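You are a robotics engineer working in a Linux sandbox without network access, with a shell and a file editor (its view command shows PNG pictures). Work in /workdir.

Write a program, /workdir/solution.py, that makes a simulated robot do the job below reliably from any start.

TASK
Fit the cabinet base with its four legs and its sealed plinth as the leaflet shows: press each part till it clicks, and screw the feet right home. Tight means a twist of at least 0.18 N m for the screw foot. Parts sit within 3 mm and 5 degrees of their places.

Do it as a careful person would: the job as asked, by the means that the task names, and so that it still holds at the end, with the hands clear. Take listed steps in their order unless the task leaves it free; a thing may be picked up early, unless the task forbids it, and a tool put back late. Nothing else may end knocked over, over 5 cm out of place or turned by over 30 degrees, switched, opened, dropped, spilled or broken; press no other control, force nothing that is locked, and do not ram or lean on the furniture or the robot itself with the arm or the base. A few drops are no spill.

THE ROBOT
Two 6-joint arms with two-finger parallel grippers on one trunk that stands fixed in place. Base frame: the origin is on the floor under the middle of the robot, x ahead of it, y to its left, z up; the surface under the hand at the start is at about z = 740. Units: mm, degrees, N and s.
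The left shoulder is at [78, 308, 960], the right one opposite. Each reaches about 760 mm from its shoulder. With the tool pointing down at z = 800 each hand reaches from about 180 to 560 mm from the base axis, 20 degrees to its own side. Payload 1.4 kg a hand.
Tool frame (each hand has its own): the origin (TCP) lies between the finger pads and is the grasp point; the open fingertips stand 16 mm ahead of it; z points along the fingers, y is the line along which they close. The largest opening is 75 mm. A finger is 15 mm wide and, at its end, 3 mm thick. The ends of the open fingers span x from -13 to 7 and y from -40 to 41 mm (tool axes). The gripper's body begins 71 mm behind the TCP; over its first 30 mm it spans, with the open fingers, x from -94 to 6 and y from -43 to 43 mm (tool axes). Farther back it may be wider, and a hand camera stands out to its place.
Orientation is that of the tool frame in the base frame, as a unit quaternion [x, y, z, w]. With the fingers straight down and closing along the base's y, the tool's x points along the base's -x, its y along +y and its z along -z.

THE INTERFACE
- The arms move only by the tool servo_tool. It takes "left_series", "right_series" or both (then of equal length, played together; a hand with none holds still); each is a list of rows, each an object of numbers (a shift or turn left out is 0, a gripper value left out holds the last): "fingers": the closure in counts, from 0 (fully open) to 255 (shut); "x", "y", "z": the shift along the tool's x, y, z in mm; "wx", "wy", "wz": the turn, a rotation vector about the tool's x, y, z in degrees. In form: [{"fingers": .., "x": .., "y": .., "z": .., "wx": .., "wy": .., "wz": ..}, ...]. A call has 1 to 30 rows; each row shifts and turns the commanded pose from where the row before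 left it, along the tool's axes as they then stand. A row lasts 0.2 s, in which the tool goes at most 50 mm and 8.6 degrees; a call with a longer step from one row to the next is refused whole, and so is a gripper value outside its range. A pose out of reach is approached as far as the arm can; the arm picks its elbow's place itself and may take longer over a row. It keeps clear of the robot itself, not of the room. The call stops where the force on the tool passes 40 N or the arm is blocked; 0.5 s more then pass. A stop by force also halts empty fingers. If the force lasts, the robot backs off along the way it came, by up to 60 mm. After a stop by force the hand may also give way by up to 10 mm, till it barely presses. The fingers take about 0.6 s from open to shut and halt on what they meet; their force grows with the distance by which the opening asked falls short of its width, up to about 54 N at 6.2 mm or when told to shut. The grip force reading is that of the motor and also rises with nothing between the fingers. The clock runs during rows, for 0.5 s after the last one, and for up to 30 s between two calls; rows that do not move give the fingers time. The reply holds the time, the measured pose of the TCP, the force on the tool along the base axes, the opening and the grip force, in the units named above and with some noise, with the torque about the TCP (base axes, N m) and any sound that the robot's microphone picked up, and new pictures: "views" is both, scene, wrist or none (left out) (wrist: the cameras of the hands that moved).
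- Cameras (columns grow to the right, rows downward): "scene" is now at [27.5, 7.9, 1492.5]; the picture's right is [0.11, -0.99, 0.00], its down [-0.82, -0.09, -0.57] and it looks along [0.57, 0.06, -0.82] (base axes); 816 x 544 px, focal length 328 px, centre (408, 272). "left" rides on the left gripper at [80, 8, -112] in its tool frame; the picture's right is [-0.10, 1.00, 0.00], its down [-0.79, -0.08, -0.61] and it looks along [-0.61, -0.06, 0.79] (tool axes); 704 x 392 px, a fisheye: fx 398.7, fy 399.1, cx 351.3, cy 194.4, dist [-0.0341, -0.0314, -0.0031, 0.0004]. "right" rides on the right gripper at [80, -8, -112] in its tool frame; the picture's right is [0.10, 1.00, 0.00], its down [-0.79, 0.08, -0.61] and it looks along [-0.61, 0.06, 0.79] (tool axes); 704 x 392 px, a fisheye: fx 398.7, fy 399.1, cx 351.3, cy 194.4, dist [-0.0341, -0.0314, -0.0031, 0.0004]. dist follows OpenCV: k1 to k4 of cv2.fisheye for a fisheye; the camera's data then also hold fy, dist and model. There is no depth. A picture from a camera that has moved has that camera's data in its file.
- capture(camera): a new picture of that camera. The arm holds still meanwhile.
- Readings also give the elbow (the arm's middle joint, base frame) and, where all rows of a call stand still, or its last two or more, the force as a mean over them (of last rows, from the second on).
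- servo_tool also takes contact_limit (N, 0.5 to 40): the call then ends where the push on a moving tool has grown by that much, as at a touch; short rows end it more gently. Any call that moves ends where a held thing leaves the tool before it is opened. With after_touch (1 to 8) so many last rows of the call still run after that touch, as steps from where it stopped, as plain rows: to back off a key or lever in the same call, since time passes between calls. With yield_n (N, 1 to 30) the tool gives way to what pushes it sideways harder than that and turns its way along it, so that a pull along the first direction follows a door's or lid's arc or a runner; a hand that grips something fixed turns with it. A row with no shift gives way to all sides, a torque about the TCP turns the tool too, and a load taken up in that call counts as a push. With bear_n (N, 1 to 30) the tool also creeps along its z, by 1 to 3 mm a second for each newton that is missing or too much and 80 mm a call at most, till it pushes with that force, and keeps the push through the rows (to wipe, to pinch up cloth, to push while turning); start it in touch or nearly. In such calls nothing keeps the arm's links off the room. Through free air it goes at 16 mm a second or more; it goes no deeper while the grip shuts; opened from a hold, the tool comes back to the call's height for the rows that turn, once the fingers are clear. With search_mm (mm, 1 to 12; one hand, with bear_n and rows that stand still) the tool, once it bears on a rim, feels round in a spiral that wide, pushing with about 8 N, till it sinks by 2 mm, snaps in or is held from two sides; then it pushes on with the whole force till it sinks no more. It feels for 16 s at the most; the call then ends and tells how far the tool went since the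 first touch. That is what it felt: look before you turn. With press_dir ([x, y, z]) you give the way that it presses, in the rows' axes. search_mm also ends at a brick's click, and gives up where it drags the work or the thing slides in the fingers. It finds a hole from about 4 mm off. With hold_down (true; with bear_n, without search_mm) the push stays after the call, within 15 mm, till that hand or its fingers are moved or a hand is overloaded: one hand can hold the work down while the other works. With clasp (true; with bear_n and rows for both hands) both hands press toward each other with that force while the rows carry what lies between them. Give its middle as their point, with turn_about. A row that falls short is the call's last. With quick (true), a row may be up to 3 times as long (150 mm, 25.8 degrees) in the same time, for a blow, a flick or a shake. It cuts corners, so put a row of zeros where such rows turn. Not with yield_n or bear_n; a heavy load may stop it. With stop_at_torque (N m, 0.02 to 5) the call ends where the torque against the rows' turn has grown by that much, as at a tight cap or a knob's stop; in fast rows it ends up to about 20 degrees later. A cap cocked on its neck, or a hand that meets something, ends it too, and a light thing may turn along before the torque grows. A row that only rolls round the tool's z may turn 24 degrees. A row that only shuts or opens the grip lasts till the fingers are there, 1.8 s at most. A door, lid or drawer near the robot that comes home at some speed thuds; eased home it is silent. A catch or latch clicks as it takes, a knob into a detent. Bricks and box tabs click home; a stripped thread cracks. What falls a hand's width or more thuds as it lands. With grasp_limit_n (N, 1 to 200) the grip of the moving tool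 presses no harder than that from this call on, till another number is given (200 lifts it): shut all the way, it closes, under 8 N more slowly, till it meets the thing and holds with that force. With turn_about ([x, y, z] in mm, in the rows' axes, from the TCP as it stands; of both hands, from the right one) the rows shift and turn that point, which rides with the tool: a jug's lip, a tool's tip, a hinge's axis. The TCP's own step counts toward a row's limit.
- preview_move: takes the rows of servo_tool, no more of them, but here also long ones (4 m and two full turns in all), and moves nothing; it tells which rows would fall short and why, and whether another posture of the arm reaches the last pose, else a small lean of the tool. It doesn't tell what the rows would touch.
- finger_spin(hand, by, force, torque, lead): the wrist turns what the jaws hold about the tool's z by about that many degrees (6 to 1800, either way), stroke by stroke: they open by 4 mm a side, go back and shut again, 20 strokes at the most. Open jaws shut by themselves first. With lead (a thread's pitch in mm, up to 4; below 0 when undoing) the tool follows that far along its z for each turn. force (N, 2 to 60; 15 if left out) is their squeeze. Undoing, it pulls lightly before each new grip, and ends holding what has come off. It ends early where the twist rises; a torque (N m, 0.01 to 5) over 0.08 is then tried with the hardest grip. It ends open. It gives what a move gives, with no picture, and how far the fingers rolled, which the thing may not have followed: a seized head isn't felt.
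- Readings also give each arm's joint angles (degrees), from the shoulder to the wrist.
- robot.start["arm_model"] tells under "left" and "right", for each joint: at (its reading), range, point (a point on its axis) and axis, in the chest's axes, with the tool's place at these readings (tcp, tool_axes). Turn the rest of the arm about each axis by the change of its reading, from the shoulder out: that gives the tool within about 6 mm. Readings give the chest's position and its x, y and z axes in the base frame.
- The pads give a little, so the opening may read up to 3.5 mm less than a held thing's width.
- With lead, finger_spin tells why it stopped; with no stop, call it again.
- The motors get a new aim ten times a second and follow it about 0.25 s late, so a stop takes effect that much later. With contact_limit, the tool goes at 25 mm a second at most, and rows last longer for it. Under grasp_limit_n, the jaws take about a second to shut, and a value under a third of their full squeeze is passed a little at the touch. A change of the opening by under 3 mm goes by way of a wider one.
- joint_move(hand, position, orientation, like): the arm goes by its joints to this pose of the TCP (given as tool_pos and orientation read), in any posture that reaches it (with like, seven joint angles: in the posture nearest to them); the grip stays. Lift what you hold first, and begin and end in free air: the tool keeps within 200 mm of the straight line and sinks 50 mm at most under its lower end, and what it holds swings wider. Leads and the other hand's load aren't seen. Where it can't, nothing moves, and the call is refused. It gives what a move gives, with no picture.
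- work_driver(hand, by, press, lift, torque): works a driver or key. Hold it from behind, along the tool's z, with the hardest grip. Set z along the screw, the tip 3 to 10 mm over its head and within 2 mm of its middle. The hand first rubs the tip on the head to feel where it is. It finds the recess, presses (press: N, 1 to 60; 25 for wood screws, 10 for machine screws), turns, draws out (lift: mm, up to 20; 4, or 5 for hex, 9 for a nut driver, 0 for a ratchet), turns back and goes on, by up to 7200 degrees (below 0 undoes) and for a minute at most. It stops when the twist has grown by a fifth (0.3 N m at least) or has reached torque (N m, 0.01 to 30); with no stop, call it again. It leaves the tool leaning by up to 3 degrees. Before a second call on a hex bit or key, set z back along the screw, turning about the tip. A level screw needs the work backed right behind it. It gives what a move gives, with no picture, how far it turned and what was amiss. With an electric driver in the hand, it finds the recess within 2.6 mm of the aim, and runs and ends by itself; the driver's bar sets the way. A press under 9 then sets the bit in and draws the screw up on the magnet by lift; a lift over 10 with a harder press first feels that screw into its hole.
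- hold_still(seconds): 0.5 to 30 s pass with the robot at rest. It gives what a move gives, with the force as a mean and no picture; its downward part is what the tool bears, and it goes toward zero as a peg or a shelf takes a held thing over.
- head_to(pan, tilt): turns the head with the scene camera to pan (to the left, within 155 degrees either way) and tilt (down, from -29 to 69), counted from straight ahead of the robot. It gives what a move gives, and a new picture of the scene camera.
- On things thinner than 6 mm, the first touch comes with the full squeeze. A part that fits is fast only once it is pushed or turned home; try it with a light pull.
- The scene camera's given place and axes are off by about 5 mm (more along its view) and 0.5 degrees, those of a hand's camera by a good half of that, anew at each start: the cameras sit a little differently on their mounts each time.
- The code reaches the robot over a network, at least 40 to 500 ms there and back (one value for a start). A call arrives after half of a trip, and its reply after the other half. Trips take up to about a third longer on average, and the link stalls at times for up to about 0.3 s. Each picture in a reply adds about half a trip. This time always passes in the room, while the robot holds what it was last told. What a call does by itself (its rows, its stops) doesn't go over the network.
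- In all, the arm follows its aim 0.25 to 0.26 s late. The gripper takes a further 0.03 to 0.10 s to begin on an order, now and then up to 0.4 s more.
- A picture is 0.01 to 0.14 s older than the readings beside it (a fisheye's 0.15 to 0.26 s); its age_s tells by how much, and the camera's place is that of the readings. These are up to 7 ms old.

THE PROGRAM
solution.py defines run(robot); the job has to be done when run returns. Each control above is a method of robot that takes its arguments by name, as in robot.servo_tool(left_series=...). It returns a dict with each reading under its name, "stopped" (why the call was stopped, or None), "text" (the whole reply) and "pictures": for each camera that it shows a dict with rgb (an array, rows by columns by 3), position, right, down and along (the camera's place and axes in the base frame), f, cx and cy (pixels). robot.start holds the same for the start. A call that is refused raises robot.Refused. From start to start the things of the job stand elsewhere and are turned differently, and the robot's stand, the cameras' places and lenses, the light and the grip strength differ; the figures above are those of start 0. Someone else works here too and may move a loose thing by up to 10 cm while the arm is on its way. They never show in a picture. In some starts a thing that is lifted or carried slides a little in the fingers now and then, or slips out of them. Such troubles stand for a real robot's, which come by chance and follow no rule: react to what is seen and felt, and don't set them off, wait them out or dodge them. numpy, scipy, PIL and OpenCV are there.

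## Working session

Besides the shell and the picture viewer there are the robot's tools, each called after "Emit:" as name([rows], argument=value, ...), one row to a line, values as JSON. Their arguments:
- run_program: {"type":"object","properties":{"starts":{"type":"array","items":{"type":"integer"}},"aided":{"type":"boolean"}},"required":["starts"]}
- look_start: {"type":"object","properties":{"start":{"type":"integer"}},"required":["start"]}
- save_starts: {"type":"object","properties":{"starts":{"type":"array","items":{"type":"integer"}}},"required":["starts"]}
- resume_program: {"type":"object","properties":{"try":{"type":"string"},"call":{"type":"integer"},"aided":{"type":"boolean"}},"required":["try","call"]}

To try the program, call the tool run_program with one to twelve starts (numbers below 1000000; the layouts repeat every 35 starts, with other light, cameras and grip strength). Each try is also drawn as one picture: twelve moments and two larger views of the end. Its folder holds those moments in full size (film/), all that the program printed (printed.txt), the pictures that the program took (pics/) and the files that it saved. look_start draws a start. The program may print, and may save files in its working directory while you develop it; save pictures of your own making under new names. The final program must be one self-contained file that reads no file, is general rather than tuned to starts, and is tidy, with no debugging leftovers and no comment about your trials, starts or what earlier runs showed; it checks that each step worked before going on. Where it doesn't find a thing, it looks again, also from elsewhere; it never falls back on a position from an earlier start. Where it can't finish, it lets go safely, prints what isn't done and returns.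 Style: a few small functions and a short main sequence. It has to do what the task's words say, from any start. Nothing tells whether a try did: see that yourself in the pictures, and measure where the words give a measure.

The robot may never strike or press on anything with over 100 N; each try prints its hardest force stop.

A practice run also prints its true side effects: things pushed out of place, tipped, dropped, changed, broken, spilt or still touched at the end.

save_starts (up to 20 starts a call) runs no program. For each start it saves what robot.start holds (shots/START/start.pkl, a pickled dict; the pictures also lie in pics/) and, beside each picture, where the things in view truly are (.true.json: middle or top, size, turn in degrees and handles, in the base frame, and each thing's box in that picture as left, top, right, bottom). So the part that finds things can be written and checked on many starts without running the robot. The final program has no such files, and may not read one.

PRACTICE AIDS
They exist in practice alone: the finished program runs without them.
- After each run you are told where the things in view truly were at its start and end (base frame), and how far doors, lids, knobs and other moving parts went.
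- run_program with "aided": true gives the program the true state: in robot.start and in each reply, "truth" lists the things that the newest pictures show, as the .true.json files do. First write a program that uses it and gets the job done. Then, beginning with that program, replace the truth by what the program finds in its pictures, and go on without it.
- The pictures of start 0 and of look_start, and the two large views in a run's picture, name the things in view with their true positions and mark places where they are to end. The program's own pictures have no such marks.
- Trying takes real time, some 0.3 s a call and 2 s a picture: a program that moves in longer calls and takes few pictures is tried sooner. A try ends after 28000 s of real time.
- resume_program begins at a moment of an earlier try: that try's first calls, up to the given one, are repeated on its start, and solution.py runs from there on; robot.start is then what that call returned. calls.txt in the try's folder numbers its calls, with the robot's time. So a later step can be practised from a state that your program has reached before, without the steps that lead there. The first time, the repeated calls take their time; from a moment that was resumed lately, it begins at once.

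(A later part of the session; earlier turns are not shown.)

```bash
cd /workdir; cat src/h_grasp.py src/i_insert.py
```

```text
# ---------------------------------------------------------------- picking things up

@dataclass(eq=False)
class Grip:
    T: np.ndarray   # the tool's pose in the thing's frame
    width: float
    cost: float

    @property
    def opening(self):
        return min(OPEN, self.width + 20)


def grips_at(point, width, pitches, yaws=(0,), cost=0):
    return [Grip(shift(point) @ downward(yaw, pitch) @ shift(-PINCH), width, cost + abs(pitch) / 2)
            for yaw, pitch in product(yaws, pitches)]


def grips_along(shape, height, width, yaws):
    """Grips across a long thing with the fingertips at a height; the hand may lean further near an end."""
    body = hand_balls(width)[-13:]
    grips = [grip for x, pitch in product(range(-80, 81, 40), range(-30, 71, 10))
             for grip in grips_at((x, 0, height + min(7 + abs(pitch) / 10, 10)), width, [pitch], yaws, abs(x) / 2)]
    return [grip for grip in grips if (shape.distance(carry(grip.T, body[:, :3])) > body[:, 3]).all()]


STEEP = range(-30, 61, 15)
GRIPS = {SOCKET: grips_at(9.5 * Z, 38, range(-40, 71, 10)) + grips_at(-5.5 * Z, 56, range(60, 301, 10)),
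         TUBE: grips_at(24 * Z, 32, range(-135, 136, 15)),
         FOOT: grips_at(13 * Z, 51, range(-180, 180, 10)),
         CLIP: grips_at(2.5 * Z, 39.5, STEEP, (70, 90, 110, 250, 270, 290))
         + grips_at((0, 8.7, 2.5), 57, STEEP, (0, 180)),
         BOARD: grips_along(BOARD, 20, 16, (0, 180)),
         STRIP: grips_along(STRIP, -5, 20, (0,))}
SYMMETRIES = {SOCKET: SPINS, TUBE: SPINS, FOOT: SPINS, CLIP: [np.eye(4), turn(Y * 180)],
              BOARD: [np.eye(4)], STRIP: [np.eye(4), turn(Z * 180)]}


def above(T, height):
    """A tool pose raised in the plane between its fingers."""
    return shift(height * unit(Z - T[:3, 1] * T[2, 1])) @ T


def awkwardness(bench, arm, T, opening, ignore, rise):
    """A cost for working at a tool pose, coming from some way above it (infinite: impossible)."""
    if T[2, 2] > -0.3 or abs(T[2, 1]) > 0.6 or arm.joints_for(T, 4) is None:
        return np.inf
    postures = [arm.joints_for(above(T, up), 4) for up in (0, rise / 2, rise)]
    if any(q is None for q in postures):
        return np.inf
    balls = np.array([arm.balls(q, opening) for q in postures])
    tips = norm(balls[0, :, :3] - T[:3, 3], axis=1) < 55
    gap = min(bench.clearance(balls[:, tips], ignore).min() + 5, bench.clearance(balls[:, ~tips], ignore).min())
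    if gap < 4:
        return np.inf
    room = np.min([np.array(postures) - arm.limits[0], arm.limits[1] - postures])
    stretch = max(0, -30 - min(q[2] for q in postures))
    sight = np.linspace(carry(T, arm.mount[:3, 3]), carry(T, 28 * X) - 30 * Z, 14)[:10]
    blind = bench.clearance(np.c_[sight, [4] * 10], ignore) < 0
    return 100 / min(gap, 15) + 100 / room + stretch + abs(postures[0][4:]).sum() / 15 + 40 * blind


def ways_to_hold(bench, thing, T, rise=50, holds=None, swing=0):
    """For each (arm, grip) that can take or leave a thing at a pose, and swing it by an angle there:
    the least cost, and that one of the thing's equivalent poses which has it."""
    ways = {}
    for arm, grip in holds or product(bench.arms, GRIPS[thing.shape]):
        for same in (T @ symmetry for symmetry in SYMMETRIES[thing.shape]):
            cost = awkwardness(bench, arm, same @ grip.T, grip.opening, [thing], rise) + grip.cost / 2
            if swing and cost < np.inf:
                cost = max(cost, awkwardness(bench, arm, same @ turn(-Z * swing) @ grip.T, grip.opening, [thing], 30))
            if cost < ways.get((arm, grip), [np.inf])[0]:
                ways[arm, grip] = cost, same
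    return ways


SLIPS = np.array([shift(PINCH + (x, 0, z)) @ turn(Y * angle) @ shift(-PINCH)
                  for x, z, _ in disc(12, 1.5) for angle in (-12, -6, 0, 6, 12)])


def check_grip(bench, arm, views):
    """Sees how the held thing sits in the fingers; the first view is the arm's own."""
    shape, to_tool, views = arm.held.shape, inv(views[0].tool), [copy(view) for view in views]
    screens = [Thing(part.shape, to_tool @ part.T) for part in bench.all(TUBE, CLIP, FOOT) if not shape.rings]
    spread = 1, 5, 1 + 3 * (shape is CLIP and arm.width < 45), 5, 0.5 * len(views) ** 2, 5
    for view in views:
        view.T = to_tool @ view.T
    found = fit(views, shape, arm.grip, np.repeat((0.6, 0.3), 3) if shape is FOOT else spread, (4, 3, 2), screens)
    for angle in (-7.5, 0, 7.5) if shape in (FOOT, CLIP) else (0,):
        for _, guess in likeliest(views, shape, arm.grip @ turn(Z * angle), SLIPS, 2, 3, screens):
            slipped = fit(views, shape, guess, spread, (7, 5, 3, 2, 2), screens, arm.grip)
            doubt = 0.01 + apart(slipped.T, found.T) * (0.01 if shape.rings else 0.003)
            found = slipped if slipped.support > found.support + doubt else found
    [show(f'h{k}', v, [(shape, found.T)]) for k, v in enumerate(views)]; print('  inhand', round(found.support, 2), untwist(inv(arm.grip) @ found.T), arm.width)  #DBG
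    if found.support < (0.38 if len(views) == 1 else 0.25):
        raise Setback(f"the {shape.name} has moved in the fingers")
    arm.grip = found.T


def approach(bench, arm, T):
    """Takes the open hand to above a pose, with the other arm out of the way."""
    park(bench, bench.other(arm))
    travel(bench, arm, arm.reach(above(T, 50)), OPEN)


def look_again(bench, arm, thing):
    """Sees from close by exactly where a loose thing is."""
    view, shape, screens = arm.look(), thing.shape, bench.around(thing)
    poses = [slide(view, shape, thing.T @ turn(Z * angle), 30, 1.5, screens)[1]
             for angle in ((-7.5, 0, 7.5) if shape.rings else (0,))]
    spread = (3, 3, 3, 6, 6, 1.5) if shape in LEGS else (0.3, 0.3, 3 if shape.rings else 0.5, 4, 4, 1)
    found = best_fit(fit([view], shape, T, spread, screens=screens, prior=thing.T) for T in [thing.T, *poses])
    show('p', view, [(shape, found.T)]); print('pick', shape.name, arm.side, thing.at, round(tilt(thing.T)), round(found.support, 2), untwist(inv(thing.T) @ found.T))  #DBG
    if found.support < 0.33:
        raise bench.lose(thing)
    thing.T = aligned(found.T[:3, 3], found.T[:3, 2], thing.T[:3, 1]) if shape in LEGS else found.T


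def take_hold(bench, arm, thing, grip):
    goal, arm.source, arm.clicks = thing.T @ grip.T, thing.T, thing.clicks
    arm.move(above(goal, 9), 8, grip.opening)
    arm.move(goal, 2)
    arm.settle(goal)
    if apart(arm.tool, goal) > 5:
        raise bench.lose(thing)
    arm.set_fingers(0)
    arm.send([], rest=2)
    print('  grip', arm.width, untwist(inv(thing.T @ grip.T) @ arm.tool))  #DBG
    if abs(arm.width + 1 - grip.width) > 4:
        raise bench.lose(thing)
    miss = carry(inv(arm.tool) @ thing.T, grip.T[:3, 3])
    arm.held, arm.grip, arm.span = thing, shift(miss * [1, 0, 1]) @ inv(grip.T), arm.width
    if thing.shape in LEGS:   # the fingers square a round thing up
        arm.grip = aligned(arm.grip[:3, 3] * [1, 0, 1], arm.grip[:3, 2] * [1, 0, 1], arm.grip[:3, 1])


def pick_up(bench, arm, thing, grip):
    approach(bench, arm, thing.T @ grip.T)
    look_again(bench, arm, thing)
    take_hold(bench, arm, thing, grip)
    arm.move(above(arm.tool, 45), 8)
    if thing.shape.rings:
        check_grip(bench, arm, [arm.look()])


def withdraw(arm, rise=50):
    """Lifts the hand, or draws it back where it cannot reach any higher."""
    paths = (arm.line(arm.tool, above(arm.tool @ shift(-back * Z), rise - back)) for back in (0, rise / 2, rise))
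    arm.follow(next(filter(None, paths), []))


def let_go(arm):
    """Eases off, opens the fingers and lifts them clear."""
    arm.relax()
    tool = arm.tool
    arm.set_fingers(arm.width + 20)
    if arm.held:
        arm.held.T, arm.held.clicks, arm.held = tool @ arm.grip, arm.clicks, None
    withdraw(arm)


# ---------------------------------------------------------------- changing the grip

RESTS = {SOCKET: (27, 113), TUBE: (0, 93), FOOT: (52,)}   # the tilts at which parts lie still


def resting_places(bench, thing):
    """Some random poses in which a thing would rest on a free part of the bench."""
    shape, bare = thing.shape, KDTree(bench.bare[:, :2])
    supports = [None] * 8 + bench.all(PANEL) + bench.all(TRAY) * (not shape.rings)
    for support in CHANCE.choice(supports, 3000):
        spot = carry(support.T, CHANCE.uniform(-1, 1, 3) * [60, 30, 0]) if support else CHANCE.choice(bench.bare)
        T = standing(shape, turn(Z * CHANCE.uniform(0, 360)) @ turn(Y * CHANCE.choice(RESTS.get(shape, [0]))), spot)
        points = carry(T, shape.points[::10])
        if support or bare.query((points[:, None] + disc(25, 25))[..., :2])[0].max() < 12:
            if all(other.shape.distance(carry(inv(other.T), points)).min() > 25
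                   for other in bench.things if other not in (thing, support)):
                yield T


def set_down(bench, arm, T):
    """Leaves the held thing at rest in a pose."""
    travel(bench, arm, arm.reach(above(T @ inv(arm.grip), 40)))
    arm.hop(shift(4 * Z) @ T @ inv(arm.grip))
    arm.move(shift(-5 * Z) @ arm.tool, 1.5, load=0)
    thing = arm.held
    let_go(arm)
    thing.T, thing.seat = T, None


def cheapest(first, second):
    """The least cost of a hold that two sets of ways have in common, and that hold."""
    return min(((first[hold][0] + second[hold][0], hold) for hold in first if hold in second),
               key=lambda way: way[0], default=(np.inf, None))


def put_aside(bench, arm):
    """Sets the held thing down in a handy free place, or else where it was taken from."""
    hold, best = (arm, Grip(inv(arm.grip), arm.width, 0)), (np.inf, arm.source)
    for k, T in enumerate(resting_places(bench, arm.held)):
        cost, same = ways_to_hold(bench, arm.held, T, 50, [hold]).get(hold, (np.inf, T))
        if cost + tilt(T) < best[0]:
            best = cost + tilt(T), same
        if best[0] < 30 + k / 5:
            break
    set_down(bench, arm, best[1])


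def drag_nearer(bench, thing):
    """Lays the shut fingers on top of a thing that is too far away to grip, and draws it nearer."""
    arm = min(bench.arms, key=lambda arm: norm(arm.base - thing.at))
    outward = unit((thing.at - arm.base) * [1, 1, 0])
    points = carry(thing.T, thing.shape.points)
    top = points[points[:, 2] > points[:, 2].max() - 3]
    spot = 0.3 * top.mean(0) + 0.7 * top[np.argmin(top @ outward)]
    for pitch, roll in product(range(40, 73, 4), (-90, 90, -70, 70)):
        start = shift(spot) @ downward(heading(outward), pitch) @ turn(Z * roll) @ shift(-14 * Z)
        end = shift(-70 * outward) @ start
        path = arm.line(start, end, 4, 2)
        if path and arm.joints_for(start, 2) is not None and bench.clearance([arm.balls(q, 0) for q in path], [thing]).min() > 4:
            print('drag', pitch, roll)  #DBG
            park(bench, bench.other(arm))
            travel(bench, arm, arm.reach(shift(30 * Z) @ start), 0)
            arm.move(start, 4, load=0)
            arm.follow(path, load=arm.lead_for(path[0], 14 * Z, -2 * Z))
            arm.move(shift(50 * Z) @ end)
            return


def fetch(bench, thing):
    """Takes a thing that no proper grip suits with a skewed or shallow one, and puts it somewhere handier."""
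    skews = np.array([0, 10, 15 * (thing.shape in LEGS), 14, 0, 16])
    for scale in np.linspace(0.5, 1.3, 10):
        grips = [Grip(grip.T @ twist(scale * CHANCE.uniform(-skews, skews)), grip.width, 0)
                 for grip in CHANCE.choice(GRIPS[thing.shape], 1500)]
        grips = [grip for grip in grips
                 if thing.shape.distance(carry(grip.T, 12 * Z + np.outer((-1, 1), Y) * (grip.width / 2 - 0.7))).max() < 0]
        ways = ways_to_hold(bench, thing, thing.T, 50, product(bench.arms, grips))
        if ways:
            (arm, grip), (_, thing.T) = min(ways.items(), key=lambda way: way[1][0])
            print('fetch', scale, len(ways), arm.side, untwist(grip.T), 180 - tilt(thing.T @ grip.T))  #DBG
            pick_up(bench, arm, thing, grip)
            return put_aside(bench, arm)
    drag_nearer(bench, thing)
    raise bench.lose(thing)


def regrip(bench, thing, now, wanted):
    """Puts a thing down so that it comes nearer to being held in one of the wanted ways."""
    onward, hold = dict(wanted), None
    for k, T in zip(range(150 if now else 0), resting_places(bench, thing)):
        ways = ways_to_hold(bench, thing, T)
        rest = 100 + tilt(T) / 2 + cheapest(ways, onward)[0]
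        for hold, (cost, same) in ways.items():
            if cost + rest < onward.get(hold, [np.inf])[0]:
                onward[hold] = cost + rest, same
        cost, hold = cheapest(now, onward)
        if cost < 200 + 6 * k:
            break
    if hold is None:
        return fetch(bench, thing)
    print('regrip', k, round(cost), hold[0].side, round(180 - tilt(hold[1].T)), hold[1].width, onward[hold][1][:3, 3], round(tilt(onward[hold][1])))  #DBG
    thing.T = now[hold][1]
    pick_up(bench, hold[0], thing, hold[1])
    set_down(bench, hold[0], onward[hold][1])


# ---------------------------------------------------------------- putting a part in its seat

PLINTH = [93.3 * Y]
SEATS = {shape: [shift(place + height * Z) for place in places] for shape, height, places in (   # in the leaflet's order
    (SOCKET, 6.5, HOLES), (TUBE, 45, HOLES), (CLIP, 36, HOLES[:2]), (FOOT, 82, HOLES), (BOARD, 46, PLINTH), (STRIP, 91, PLINTH))}
DEPTH = {SOCKET: 11, TUBE: 17, CLIP: 55.5, FOOT: 21.5, BOARD: 13.5, STRIP: 8}   # how far a part goes in
FIRST_TURN = 40   # how far a foot is turned to start its thread


def offset(bench, arm, seat):
    """How far the held thing's lower end is from its place in the seat."""
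    tip = arm.held.shape.bottom * Z
    return carry(arm.tool @ arm.grip, tip) - carry(bench.panel.T @ seat, tip)


def landmarks(bench, arm, view, screens):
    """What a view shows of the panel and of the leg nearest to a hand, or of all legs once they are
    finished, as one shape."""
    hole = min(carry(bench.panel.T, HOLES), key=lambda hole: norm(hole - arm.tool[:3, 3]))
    parts = [part for part in bench.all(*LEGS) if part.home]
    if len(parts) < sum(len(SEATS[shape]) for shape in LEGS):
        parts = [part for part in parts if norm(part.at - hole) < 60]
    edges = [seen_edges(view, part.shape, bench.panel.T @ part.seat, set(screens) - {part})[::step]
             for part, step in [(bench.panel, 1), *product(parts, [1 + len(parts) // 4])]]
    return Shape("landmarks", boxes=PANEL.boxes, step=99, marks=moved_edges(np.vstack(edges), inv(bench.panel.T)))


def panel_in(bench, arm, view):
    """The panel's pose as a view of an arm's work has it; a view that shows little of it may leave it as it is."""
    if arm.held:
        arm.held.T = arm.tool @ arm.grip
    screens = [thing for thing in bench.around(bench.panel) if thing.shape not in (TRAY, LEAFLET)]
    found = fit([view], landmarks(bench, arm, view, screens), bench.panel.T, (0.3, 0.3, 0.5, 3, 3, 1),
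                (12, 8, 5, 3, 2), prior=level(bench.panel.T, TABLE + 18))
    show('t', view, [(landmarks(bench, arm, view, screens), found.T)]); print('  panel', round(found.support, 2), found.count, untwist(inv(bench.panel.T) @ found.T))  #DBG
    if found.support > 0.42:
        return found.T
    if found.count > 70:
        raise Setback("the panel is not where it was")
    return bench.panel.T


def look_at_work(bench, arm):
    """The views of a working hand and of one that watches it, brought into register on the panel."""
    views = [arm.look()]
    bench.move_panel(panel_in(bench, arm, views[0]))
    if bench.other(arm).watching:
        views.append(arm.hide_in(bench.other(arm).look()))
        views[1].T = bench.panel.T @ inv(panel_in(bench, arm, views[1])) @ views[1].T
    return views


def post_watcher(bench, arm, thing):
    """Takes the other hand, if it can, to where it best sees what the working hand sees worst:
    how far along that hand's line of sight a thing is from the panel."""
    watcher, screens = bench.other(arm), bench.around(thing)
    blank, frame = watcher.look(), aligned(thing.at, Z, arm.tool[:3, 1])

    def merit(q):
        view = copy(blank)
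        view.T, view.free = watcher.camera_at(q), cv2.erode(blank.free, np.ones((25, 25)))
        sets = seen_edges(arm.hide_in(view), thing.shape, thing.T, screens), seen_edges(view, PANEL, bench.panel.T, [thing])
        shown, panel = ((edge_slopes(view, edges, frame)[:, 3] ** 2).sum() for edges in sets)
        return min(shown, 200) * min(panel, 50) * min(len(sets[1]), 100)

    points = [thing.at - 20 * Z] if thing.shape.rings else carry(thing.T, np.outer((-130, 0, 130), X))
    postures = [q for point in points for q in vantages(bench, watcher, point, (230, 300, 380), 35, range(-40, 41, 20))]
    for q in sorted(postures, key=merit)[:-9:-1]:
        with suppress(Setback):
            print('watch', len(postures), q, round(merit(q)), carry(inv(thing.T), watcher.camera_at(q)[:3, 3]))  #DBG
            travel(bench, watcher, q, OPEN)
            watcher.watching = True
            return


def ways_into(bench, thing, seat, holds=None):
    """The ways to hold a thing in a seat; the hand's camera has to look down on a tube to see its socket."""
    shape = thing.shape
    ways = ways_to_hold(bench, thing, bench.panel.T @ seat, DEPTH[shape] + 25, holds, FIRST_TURN * (shape is FOOT))
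    return {hold: way for hold, way in ways.items() if shape is not TUBE or (way[1] @ hold[1].T)[2, 0] > -0.8}


def hover(bench, arm, seat):
    """Brings the held thing above its seat; gives the handiest of the seat's equivalent poses."""
    thing, hold = arm.held, (arm, Grip(inv(arm.grip), arm.width, 0))
    ways = ways_into(bench, thing, seat, [hold])
    if not ways:
        raise Setback(f"the {thing.shape.name} sits badly in the fingers")
    place, stand_off = ways[hold][1], 15 * Y * (thing.shape is BOARD)
    travel(bench, arm, arm.reach(shift((DEPTH[thing.shape] + 25) * Z) @ place @ shift(stand_off) @ inv(arm.grip)))
    seat, thing.T = inv(bench.panel.T) @ place, arm.tool @ arm.grip
    if not thing.shape.rings and not bench.other(arm).watching:
        post_watcher(bench, arm, thing)
    check_grip(bench, arm, look_at_work(bench, arm))
    return seat


def misfit(bench, arm, seat):
    """How far sideways of their places the held thing's ends are."""
    shape = arm.held.shape
    ends = [shape.bottom * Z] if shape.rings else [115 * X, -115 * X]
    return norm((carry(arm.tool @ arm.grip, ends) - carry(bench.panel.T @ seat, ends))[:, :2], axis=1).max()


def poise(bench, arm, place):
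    """Brings the held thing by sight to a pose in the panel's frame."""
    for _ in range(5):
        arm.hop(bench.panel.T @ place @ inv(arm.grip))
        if misfit(bench, arm, place) < 1.2:
            check_grip(bench, arm, look_at_work(bench, arm))
        state(bench, arm, place, 'poised')  #DBG
        if misfit(bench, arm, place) < 0.9:
            return


def enter(bench, arm, seat):
    """Dips the held thing into the seat's mouth, trying round about it until it slips in."""
    shape, depth, clicks = arm.held.shape, DEPTH[arm.held.shape], arm.clicks
    for k in range(12):
        poised = shift((depth + 4) * Z + carry(turn(Z * 137.5 * k), np.sqrt(max(k - 1, 0)) * X)) @ seat
        poise(bench, arm, poised)
        arm.move(shift(-(9 + offset(bench, arm, poised)[2]) * Z) @ arm.tool, 1.5, load=0)
        state(bench, arm, seat, f'dip {k}')  #DBG
        arm.send([arm.aim + arm.lead_for(arm.q, carry(arm.grip, shape.bottom * Z), -3 * Z)])
        state(bench, arm, seat, f'bear {k}')  #DBG
        *aside, height = offset(bench, arm, seat)
        sunk = height < depth - 4 and norm(aside) < (4 if shape.rings else 7)
        if thread_takes(bench, arm) if shape is FOOT else arm.clicks > clicks or sunk:
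            return
        arm.relax()
        if k == 0 and not bench.other(arm).watching:
            post_watcher(bench, arm, arm.held)
    raise Setback(f"the {shape.name} does not go in")


def push(bench, arm, seat, force):
    """Bears down on the held thing with a force, following it down."""
    height = max(offset(bench, arm, seat)[2] - 3, 0)
    q = arm.reach(shift(height * Z) @ bench.panel.T @ seat @ inv(arm.grip))
    arm.send([q + arm.lead_for(q, carry(arm.grip, arm.held.shape.bottom * Z), -force * Z)] * 2)
    state(bench, arm, seat, f'push {force}')  #DBG


def press_home(bench, arm, seat, clicks):
    """Presses harder and harder until there are more than so many clicks, or the thing is at its stop."""
    if offset(bench, arm, seat)[2] > 12:
        arm.move(shift(5 * Z) @ bench.panel.T @ seat @ inv(arm.grip), 5, load=0)
    for force in range(4, 13 if arm.held.shape in (CLIP, BOARD) else 29, 4):
        if arm.clicks <= clicks:
            push(bench, arm, seat, force)
    return arm.clicks > clicks


def looks_home(bench, arm, thing):
    """Sees where a thing is in its seat, and whether that is right home."""
    views, shape, screens = look_at_work(bench, arm), thing.shape, bench.around(thing)
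    home, fits = bench.panel.T @ thing.seat, []
    moves = [shift(up * Z + along * home[:3, 0]) for up in np.arange(-1, DEPTH[shape] + 2)
             for along in ([0] if shape.rings or len(views) == 1 else range(-4, 5, 2))]
    spread = (0.3, 0.3, 5, 0.5, 0.5, 4) if shape.rings else (1, 1, 0.5, len(views), len(views), 3)
    for angle in range(-180, 180, 6) if shape is CLIP else [0]:
        for _, T in likeliest(views, shape, home @ turn(Z * angle), moves, 2, 1, screens):
            fits.append((fit(views, shape, T, spread, (5, 3, 2), screens), 1 if angle else 1.06))
    found = max(fits, key=lambda item: (item[0].support - 0.3) * item[0].count * item[1])[0]
    [show(f'f{k}', v, [(shape, found.T)]) for k, v in enumerate(views)]; print('  inspect', shape.name, round(found.support, 2), found.count, untwist(inv(home) @ found.T), tr(shape, home[:3, 3]))  #DBG
    if found.support < 0.33:
        if len(views) > 1 and thing.clicks < 1:
            raise bench.lose(thing)
        thing.T = home
        return thing.clicks > 0
    thing.T, (_, slope, yaw, along, across, height) = found.T, untwist(inv(home) @ found.T)
    if shape.rings:
        return height < 2.2 and abs(yaw) * (shape is CLIP) < 2
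    down = thing.clicks > 0 if shape is STRIP else height + 2 * abs(slope) < 3.5 and abs(across) < 4
    return down and (abs(along) < 2 or len(views) == 1)
```

```bash
cd /workdir; cat src/j_screw.py src/k_plinth.py src/l_main.py
```

```text
# ---------------------------------------------------------------- screwing a foot home

LEAD = 5.0      # mm a turn
THREAD = 1400   # how far a started foot turns until it is home
TIGHT = 0.42    # N m as read, which leaves the 0.18 asked for a wide margin for the joints' friction


def spin(arm, T, grip, angle, step, lead=0.0):
    """As much as can be reached of the path that turns a grip clockwise about a pose's axis."""
    path = []
    for turned in np.linspace(0, angle, int(abs(angle) / step) + 2)[1:]:
        q = arm.joints_for(T @ twist([0, 0, -turned, 0, 0, -turned * lead / 360]) @ grip, 1)
        if q is None:
            break
        path.append(q)
    return path


def resists_pull(bench, arm):
    """Tries the held foot with a light pull."""
    start, foot, clicks = arm.tool, arm.tool @ arm.grip, arm.clicks
    arm.relax()
    for lift in range(3, 12, 2):
        arm.follow(arm.line(arm.tool, shift(lift * Z) @ start, 2) or [], load=0)
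        state(bench, arm, arm.held.seat, 'pulled')  #DBG
        if arm.clicks < clicks:   # the pull has drawn the tube out of its socket's catch
            if not press_home(bench, arm, inv(bench.panel.T) @ foot, arm.clicks):
                tube = min(bench.all(TUBE), key=lambda tube: apart(tube.T, foot))
                tube.home, tube.clicks = False, 0
            return True
        if arm.tool[2, 3] > start[2, 3] + 2.2:
            return False
        if arm.force[2] < -4.5:
            break
    return True


def thread_takes(bench, arm):
    """Gives the held foot a first turn; tells whether its thread has taken."""
    foot = shift(-1 * Z) @ arm.tool @ arm.grip
    arm.follow(spin(arm, foot, inv(arm.grip), FIRST_TURN, 6, LEAD), load=arm.lead_for(arm.q, PINCH, -3 * Z))
    state(bench, arm, arm.held.seat, 'turned')  #DBG
    return resists_pull(bench, arm)


def longest_stroke(bench, foot):
    """The arm and the grip (in the seat's frame) that can turn a foot furthest, and how far."""
    strokes, home = [], bench.panel.T @ foot.seat
    for arm, grip in product(bench.arms, grips_at(13 * Z, 51, range(-15, 61, 15))):
        tools = [turn(-Z * angle) @ grip.T for angle in range(0, 360, 10)]
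        free = [awkwardness(bench, arm, home @ tool, 70, [foot], 40) < 70 for tool in tools]
        strokes += [(arm, tool, 10 * (2 * free + [False])[k:].index(False) - 10 - grip.cost) for k, tool in enumerate(tools)]
    arm, tool, angle = max(strokes, key=lambda stroke: stroke[2])
    if angle < 20:
        raise Setback("there is no room to turn a foot")
    return arm, tool, angle


def wind(arm, path, free):
    """Turns the gripped foot along a path of single degrees, briskly while it is known to run free
    and then feeling its way; gives the angle turned and whether the foot bears the twist."""
    turned, step, stiff = 0, max(free, 2), 0
    while turned < len(path) - 1:
        goal = min(turned + step, len(path) - 1)
        if arm.follow(path[goal:turned:-8][::-1], load=arm.lead_for(path[goal], PINCH, -3 * Z), stop_at_torque=0.6):
            turned, step, stiff = int(np.argmin(norm(np.array(path) - arm.q, axis=1))), 2, stiff + 27
        else:
            turned, stiff = goal, stiff + min(step, 6) * (arm.torque[2] > 0.25)
            step = int(np.clip(35 * (TIGHT - arm.torque[2]), 1, min(step + 2, 12)))
        print('    wind', turned, arm.torque[2], stiff, (arm.aim - arm.q)[5].round(1), arm.force)  #DBG
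        if stiff > 32 or stiff and arm.torque[2] > TIGHT:
            return turned, True
    return turned, False


def screw_home(bench, foot):
    """Screws a started foot in, stroke by stroke, until it is down and tight; one that turns
    on and on has missed its thread and is started anew."""
    arm, tool, stroke = longest_stroke(bench, foot)
    print('stroke', arm.side, stroke, tilt(tool))  #DBG
    park(bench, bench.other(arm))
    travel(bench, arm, arm.reach(above(bench.panel.T @ foot.seat @ tool, 40)), 70)
    while not foot.home:
        look_at_work(bench, arm)
        foot.T = shift(max(THREAD - foot.turned, 0) * LEAD / 360 * Z) @ bench.panel.T @ foot.seat
        arm.settle(foot.T @ tool)
        arm.set_fingers(0)
        print('  foot', foot.turned, arm.width, tr(FOOT, foot.at))  #DBG
        if abs(arm.width - 50) > 5:
            raise bench.lose(foot)
        if foot.turned > THREAD + 500:
            arm.held, arm.grip, arm.span, foot.turned = foot, inv(tool), arm.width, 0
            withdraw(arm, 35)
            return insert(bench, arm, foot.seat)
        turned, tight = wind(arm, [arm.q] + spin(arm, foot.T, tool, stroke, 1, LEAD), THREAD - 60 - foot.turned)
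        foot.turned += turned
        arm.relax()
        arm.set_fingers(70)
        if tight and foot.turned < THREAD - 150:
            raise Setback("a foot is stiff before it is home")
        if not tight:
            arm.follow(spin(arm, foot.T @ twist([0, 0, -turned, 0, 0, -turned * LEAD / 360]), tool, -turned, 8))
        foot.home = tight
    withdraw(arm)


# ---------------------------------------------------------------- the board and its strip

# The way of the strip's lower corner as it is hooked on: how far it lies past the board's end,
# beside the board and above its top; then how far the strip slopes and rolls towards that corner.
HOOKING = [(10, 8, 6, 5, 6), (10, 8, -7, 5, 6), (10, -18, -7, 5, 8), (10, -3, -10, 2, 0)]


def overhang(bench, arm, place):
    """How far the held long part lies lengthwise from a place on the panel."""
    return (inv(bench.panel.T) @ arm.tool @ arm.grip - place)[0, 3] * bench.panel.T[:3, 0]


def ease_along(bench, arm, place):
    """Slides the held part lengthwise to a place, with as little force as that takes."""
    step = -overhang(bench, arm, place)
    goal = arm.reach(shift(step) @ arm.tool)
    for force in np.arange(0, 6, 0.4):
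        arm.follow([goal], load=arm.lead_for(goal, arm.grip[:3, 3], force * unit(step) - 2 * Z))
        state(bench, arm, place, f'ease {force:.1f}')  #DBG
        if overhang(bench, arm, place) @ unit(step) > -0.4:
            return


def centre(bench, arm, seat):
    """Brings the board, by itself or by its strip, to the middle of the play that the clips leave it."""
    for _ in range(4):
        arm.relax()
        check_grip(bench, arm, look_at_work(bench, arm))
        state(bench, arm, seat, 'centre')  #DBG
        if norm(overhang(bench, arm, seat)) < 0.9:
            return
        ease_along(bench, arm, seat)


def hooking(bench, arm, seat, end, side):
    """The tool's poses for hooking the held strip on by one of its corners, if there is room for them."""
    corner, other = np.array([160 * end, 0, STRIP.bottom]), bench.other(arm)
    poses = [bench.panel.T @ seat @ shift(corner + (along * end, across * side, DEPTH[STRIP] + up))
             @ turn(Y * slope * end) @ turn(-X * roll * side) @ shift(-corner) @ inv(arm.grip)
             for along, across, up, slope, roll in HOOKING]
    for q in map(arm.joints_for, poses):
        if q is None or gap_between(arm.balls(q, arm.width), other.balls(other.q, other.width)) < 8:
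            return []
    return poses


def hook_on(bench, arm, seat):
    """Lowers a corner of the held strip beside the board and draws it against the board's face and then
    against its end, so that the board itself lines the strip up; presses until it clicks."""
    near = 1 if inv(arm.grip)[0, 3] > 0 else -1
    for end, side in [(near, 1), (near, -1), (-near, 1), (-near, -1)] * 2:
        poses = hooking(bench, arm, seat, end, side)
        print('  hook', end, side, bool(poses), inv(arm.grip)[:3, 3])  #DBG
        if not poses:
            continue
        arm.hop(poses[0])
        for T in poses[1:]:
            arm.move(T, 2, load=0)
            state(bench, arm, seat, 'hooking')  #DBG
        for past in (0.5, 2, 3.5, 5, 7):
            place = seat @ shift(-past * end * X)
            ease_along(bench, arm, place)
            push(bench, arm, place, 8 + past)
            if arm.clicks > 0:
                return
        arm.relax()
        arm.move(shift(20 * Z) @ arm.tool, 4)
        check_grip(bench, arm, look_at_work(bench, arm))
    raise Setback("the sealing strip does not snap on")


# ---------------------------------------------------------------- the job

PATIENCE = 20   # how many setbacks are put up with


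def set_up(bench):
    """Finds the panel, calibrates on it and notes what the hands have to keep off."""
    bench.things, bench.scene_error = bench.all(STAND), np.eye(4)
    for arm in bench.arms:
        park(bench, arm)
    scene = bench.scene()
    seen = find_panel(scene)
    if seen is None:
        bench.robot.head_to(pan=CHANCE.uniform(-15, 15), tilt=CHANCE.uniform(50, 65))
        raise Setback("the base panel is not to be seen")
    bench.panel = Thing(PANEL, seen, np.eye(4))
    bench.things.append(bench.panel)
    calibrate(bench, scene)
    scene = overview(bench)
    seen = find_panel(scene)
    if seen is None or apart(seen, bench.panel.T) > 8:
        raise Setback("the base panel has been moved")
    find_furnishings(bench, scene)


def choose(bench, shape):
    """Shares the loose parts of a kind out among their seats; gives the next part and its seat, each
    with the ways to hold the part there.  Tall parts go to the least handy seats first."""
    things = [thing for thing in bench.all(shape) if thing.seat is None]
    seats = [seat for seat in SEATS[shape] if not any(thing.seat is seat for thing in bench.all(shape))]
    if not things:
        raise Setback(f"no {shape.name} is to be seen")
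    now = [ways_to_hold(bench, thing, thing.T) for thing in things]
    astray = [thing for thing in things if (abs(carry(inv(bench.panel.T), thing.at)) < 140).all()]
    then = [ways_into(bench, (astray + things)[0], seat) for seat in seats]
    costs = np.array([[min(cheapest(first, second)[0], 300) for second in then] for first in now])
    order = min(permutations(range(len(seats)), len(things)), key=lambda order: costs[range(len(things)), order].sum())
    pairs = [(things[i] not in astray, len(then[k]) * (-1 if shape is SOCKET else 1), i, k)
             for i, k in enumerate(order) if then[k]]
    print('choose', shape.name, costs.round().tolist(), [len(w) for w in now], [len(w) for w in then], order)  #DBG
    if not pairs:
        raise Setback(f"the place for a {shape.name} cannot be reached")
    *_, i, k = min(pairs)
    return things[i], now[i], seats[k], then[k]


def draw_near(bench, arm):
    """Slides the panel towards the robot by the held socket, if its far seats are hard to reach."""
    wanted = max(carry(bench.panel.T, PLINTH)[0, 0] - 515, carry(bench.panel.T, HOLES)[:, 0].max() - 545)
    rim, way = carry(bench.panel.T, PANEL.points * [1, 1, 0] - 5 * Z), 0
    fitted = [thing for thing in bench.things if thing.seat is not None]

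    def gap(way):
        return bench.clearance(np.c_[rim - way * X, 0 * rim[:, 0]], fitted)

    while way < wanted and gap(way + 5) > min(6, gap(0) - 2) and awkwardness(
            bench, arm, shift(-(way + 5) * X) @ arm.tool, 60, [bench.panel], 50) < 100:
        way += 5
    if way > 20:
        arm.relax()
        before = arm.tool
        arm.move(shift(-way * X) @ before, 5, load=0)
        bench.move_panel(level(arm.tool @ inv(before) @ bench.panel.T, TABLE + 18))
        print('drawn', wanted, way, untwist(bench.panel.T), arm.force, arm.torque)  #DBG


def finish(bench, arm, place):
    """Presses the held part home, lets go of it and looks at it, unless a click has told all."""
    thing = arm.held
    if press_home(bench, arm, place, 0) and thing.shape is SOCKET:
        draw_near(bench, arm)
    if not thing.shape.rings:
        centre(bench, arm, place)
    let_go(arm)
    if not (thing.clicks > 0 and thing.shape.rings or looks_home(bench, arm, thing)):
        raise Setback(f"a {thing.shape.name} is not quite home")
    thing.T, thing.home = bench.panel.T @ thing.seat, True


def insert(bench, arm, seat):
    """Puts the held part into a seat; a foot is only started in its thread."""
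    thing, place = arm.held, hover(bench, arm, seat)
    thing.seat = seat
    (hook_on if thing.shape is STRIP else enter)(bench, arm, place)
    return let_go(arm) if thing.shape is FOOT else finish(bench, arm, place)


def put_in(bench, shape):
    """Picks a loose part up so that it can go into its seat, and puts it in."""
    for _ in range(6):
        thing, now, seat, then = choose(bench, shape)
        hold = cheapest(now, then)[1]
        if hold:
            break
        regrip(bench, thing, now, then)
    else:
        raise Setback(f"no grip was found for a {shape.name}")
    (arm, grip), thing.T = hold, now[hold][1]
    print('plan', shape.name, arm.side, seat[:2, 3], 'pitch', round(180 - tilt(grip.T)), grip.T[:3, 3], grip.width)  #DBG
    pick_up(bench, arm, thing, grip)
    insert(bench, arm, seat)


def put_right(bench, thing):
    """Presses a part again that is not home yet; a loose part of the plinth is lifted and put in anew."""
    ways = ways_to_hold(bench, thing, bench.panel.T @ thing.seat)
    if not ways:
        raise Setback(f"the {thing.shape.name} cannot be reached")
    (arm, grip), (_, same) = min(ways.items(), key=lambda way: way[1][0])
    symmetry = inv(bench.panel.T @ thing.seat) @ same
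    approach(bench, arm, shift((thing.at - same[:3, 3]) * Z) @ same @ grip.T)
    post_watcher(bench, arm, thing)
    thing.home = looks_home(bench, arm, thing) and thing.shape not in LEGS
    if thing.home:
        return
    thing.T = pose(same[:3, :3], thing.at) if thing.shape in LEGS else thing.T @ symmetry
    take_hold(bench, arm, thing, grip)
    if thing.shape in LEGS or thing.clicks > 0:
        return finish(bench, arm, thing.seat @ symmetry)
    arm.move(above(arm.tool, DEPTH[thing.shape] + 25 - offset(bench, arm, thing.seat @ symmetry)[2]), 5)
    insert(bench, arm, thing.seat)


def fit_next(bench, shape):
    """Takes the next step with the parts of a kind."""
    thing = next((thing for thing in bench.all(shape) if thing.seat is not None and not thing.home), None)
    if thing is None:
        put_in(bench, shape)
    elif shape is FOOT:
        screw_home(bench, thing)
    else:
        put_right(bench, thing)


def holds_loose(bench, arm):
    """Whether a hand still holds its part, and that part is not fast in its seat."""
    if arm.held is None or abs(arm.width - arm.span) > 5:
        return False
    return arm.held.seat is None or not (resists_pull(bench, arm) if arm.held.shape is FOOT else arm.clicks > 0)


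def free_hands(bench):
    """Puts down what the hands still hold, and parks them."""
    for arm in sorted(bench.arms, key=lambda arm: arm.held is not None):
        thing = arm.held
        arm.send([])
        if holds_loose(bench, arm):
            arm.relax()
            withdraw(arm, 50 + 25 * (thing.shape is CLIP))
            put_aside(bench, arm)
        elif thing or arm.tool[2, 3] < TABLE + 140:
            let_go(arm)
            if thing and thing.seat is None:
                bench.lose(thing)
        park(bench, arm)


def unfinished(bench):
    return [shape for shape, seats in SEATS.items() if sum(thing.home for thing in bench.all(shape)) < len(seats)]


def work(bench):
    """Goes on with the job from where it stands."""
    if not bench.all(TRAY):
        set_up(bench)
    free_hands(bench)
    while unfinished(bench):
        shape = unfinished(bench)[0]
        take_stock(bench, shape)
        checkpoint(bench)  #DBG
        fit_next(bench, shape)
        for thing in bench.all(*unfinished(bench)[:1]):   # a long part is looked for anew when its turn comes
            if thing.shape is not shape and not thing.shape.rings and thing.seat is None:
                bench.things.remove(thing)


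def run(robot):
    bench = Bench(robot)
    bench = resume(robot, bench)  #DBG
    for _ in range(PATIENCE):
        try:
            work(bench)
            break
        except (Setback, robot.Refused, ValueError) as setback:
            print("Setback:", setback)
            print(traceback.format_exc().count('File'), [f.name for f in traceback.extract_tb(setback.__traceback__)])  #DBG
    for _ in range(3):
        with suppress(Setback, robot.Refused):
            free_hands(bench)
            break
    left = ", ".join(shape.name for shape in unfinished(bench))
    print(f"Not done: {left}" if left else "The legs and the plinth are fitted.")
```

```bash
cd /workdir; cat dev/sb.sh; cat dev/lg.sh; cat dev/ed.py; cat dev/m0.py dev/x.py; grep -n "Setback" -A1 runs/029_start49/printed.txt | cut -c1-200 | head -30
```

```text
#!/bin/bash
# sb.sh RUN
for d in /workdir/runs/$1_start*; do echo "=== ${d##*start} hooks $(grep -c 'hook .* True' $d/log.txt) dips $(grep -c ' dip ' $d/log.txt) $(grep 'real' $d/log.txt | awk '{print int($3), int($5)}')"; grep -A1 "Setback\|Not done\|fitted\|Error" $d/log.txt | grep -v "real\|^--\|^$" | sed "s/\[[0-9]*\] [0-9]* \['run', 'work', /  @/; s/'//g; s/fit_next, //" | awk '/^  @/{printf "%s",$0; next}{printf "%s%s",(NR>1?"\n":""),$0}END{print ""}' | cut -c1-170; done
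#!/bin/bash
# lg.sh run from to
awk -v a=${2:-0} -v b=${3:-99999} '{n=$1; gsub(/[][]/,"",n); if ($1 !~ /^\[[0-9]+\]$/) n=last; last=n; if (n+0>=a && n+0<=b) print}' /workdir/runs/$1/log.txt | sed -e 's/  */ /g; s/\[ /[/g; s/ \]/]/g; s/own \[[^]]*\]//; s/\.0,/,/g; s/\.0\]/]/g' | cut -c1-${W:-170}
def sub(p,*pairs):
    p='/workdir/src/'+[f for f in __import__('os').listdir('/workdir/src') if f.startswith(p)][0] if len(p)==1 else p
    s=open(p).read()
    for a,b in pairs:
        assert a in s,(p,a)
        s=s.replace(a,b)
    open(p,'w').write(s)
def fn(p,name,new):
    """replace a top-level function"""
    import re
    p='/workdir/src/'+[f for f in __import__('os').listdir('/workdir/src') if f.startswith(p)][0]
    s=open(p).read(); a=s.index(f'\ndef {name}(')+1; m=re.search(r'\n\n\n',s[a:]); b=a+m.start()+1 if m else len(s)
    open(p,'w').write(s[:a]+new+s[b:] if new else s[:a]+s[b+2:])
TMAX=2800; PATIENCE=8
def tr(shape,near):
    return [(t['centre'],t['yaw'],t['tilt']) for t in TRUTH['t'] or [] if t['name']=={'sealing strip':'plinth seal'}.get(shape.name,shape.name) and norm(np.array(t['centre'])-near)<50],[(t['centre'][:2],t['yaw']) for t in TRUTH['t'] or [] if 'panel' in t['name']]
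def state(b,a,seat,tag=''):
    goal=b.panel.T@seat; P=inv(goal)@a.tool@a.grip; o=offset(b,a,seat); print('   ',tag,o,'rot',untwist(P)[:3],'F',a.force,tr(a.held.shape,goal[:3,3])[0] if tag in('poised','pulled') else '')
def checkpoint(b):
    b.arms[0].send([]); dump(b); print('== t',_LOG[-1][2]['t'],'cpu',round(time.process_time()),'home',sum(t.home for t in b.things))
    if _LOG[-1][2]['t']>TMAX or sum(t.home for t in b.things)>=NMAX: raise KeyError('stop')
def resume(robot,b): return restore(robot,STATE) if 'STATE' in globals() else b
TMAX=2600; NMAX=99
_run=run
@harness
def run(robot):
    if 'STATE' in globals(): restore(robot,STATE)
    _run(robot)
```

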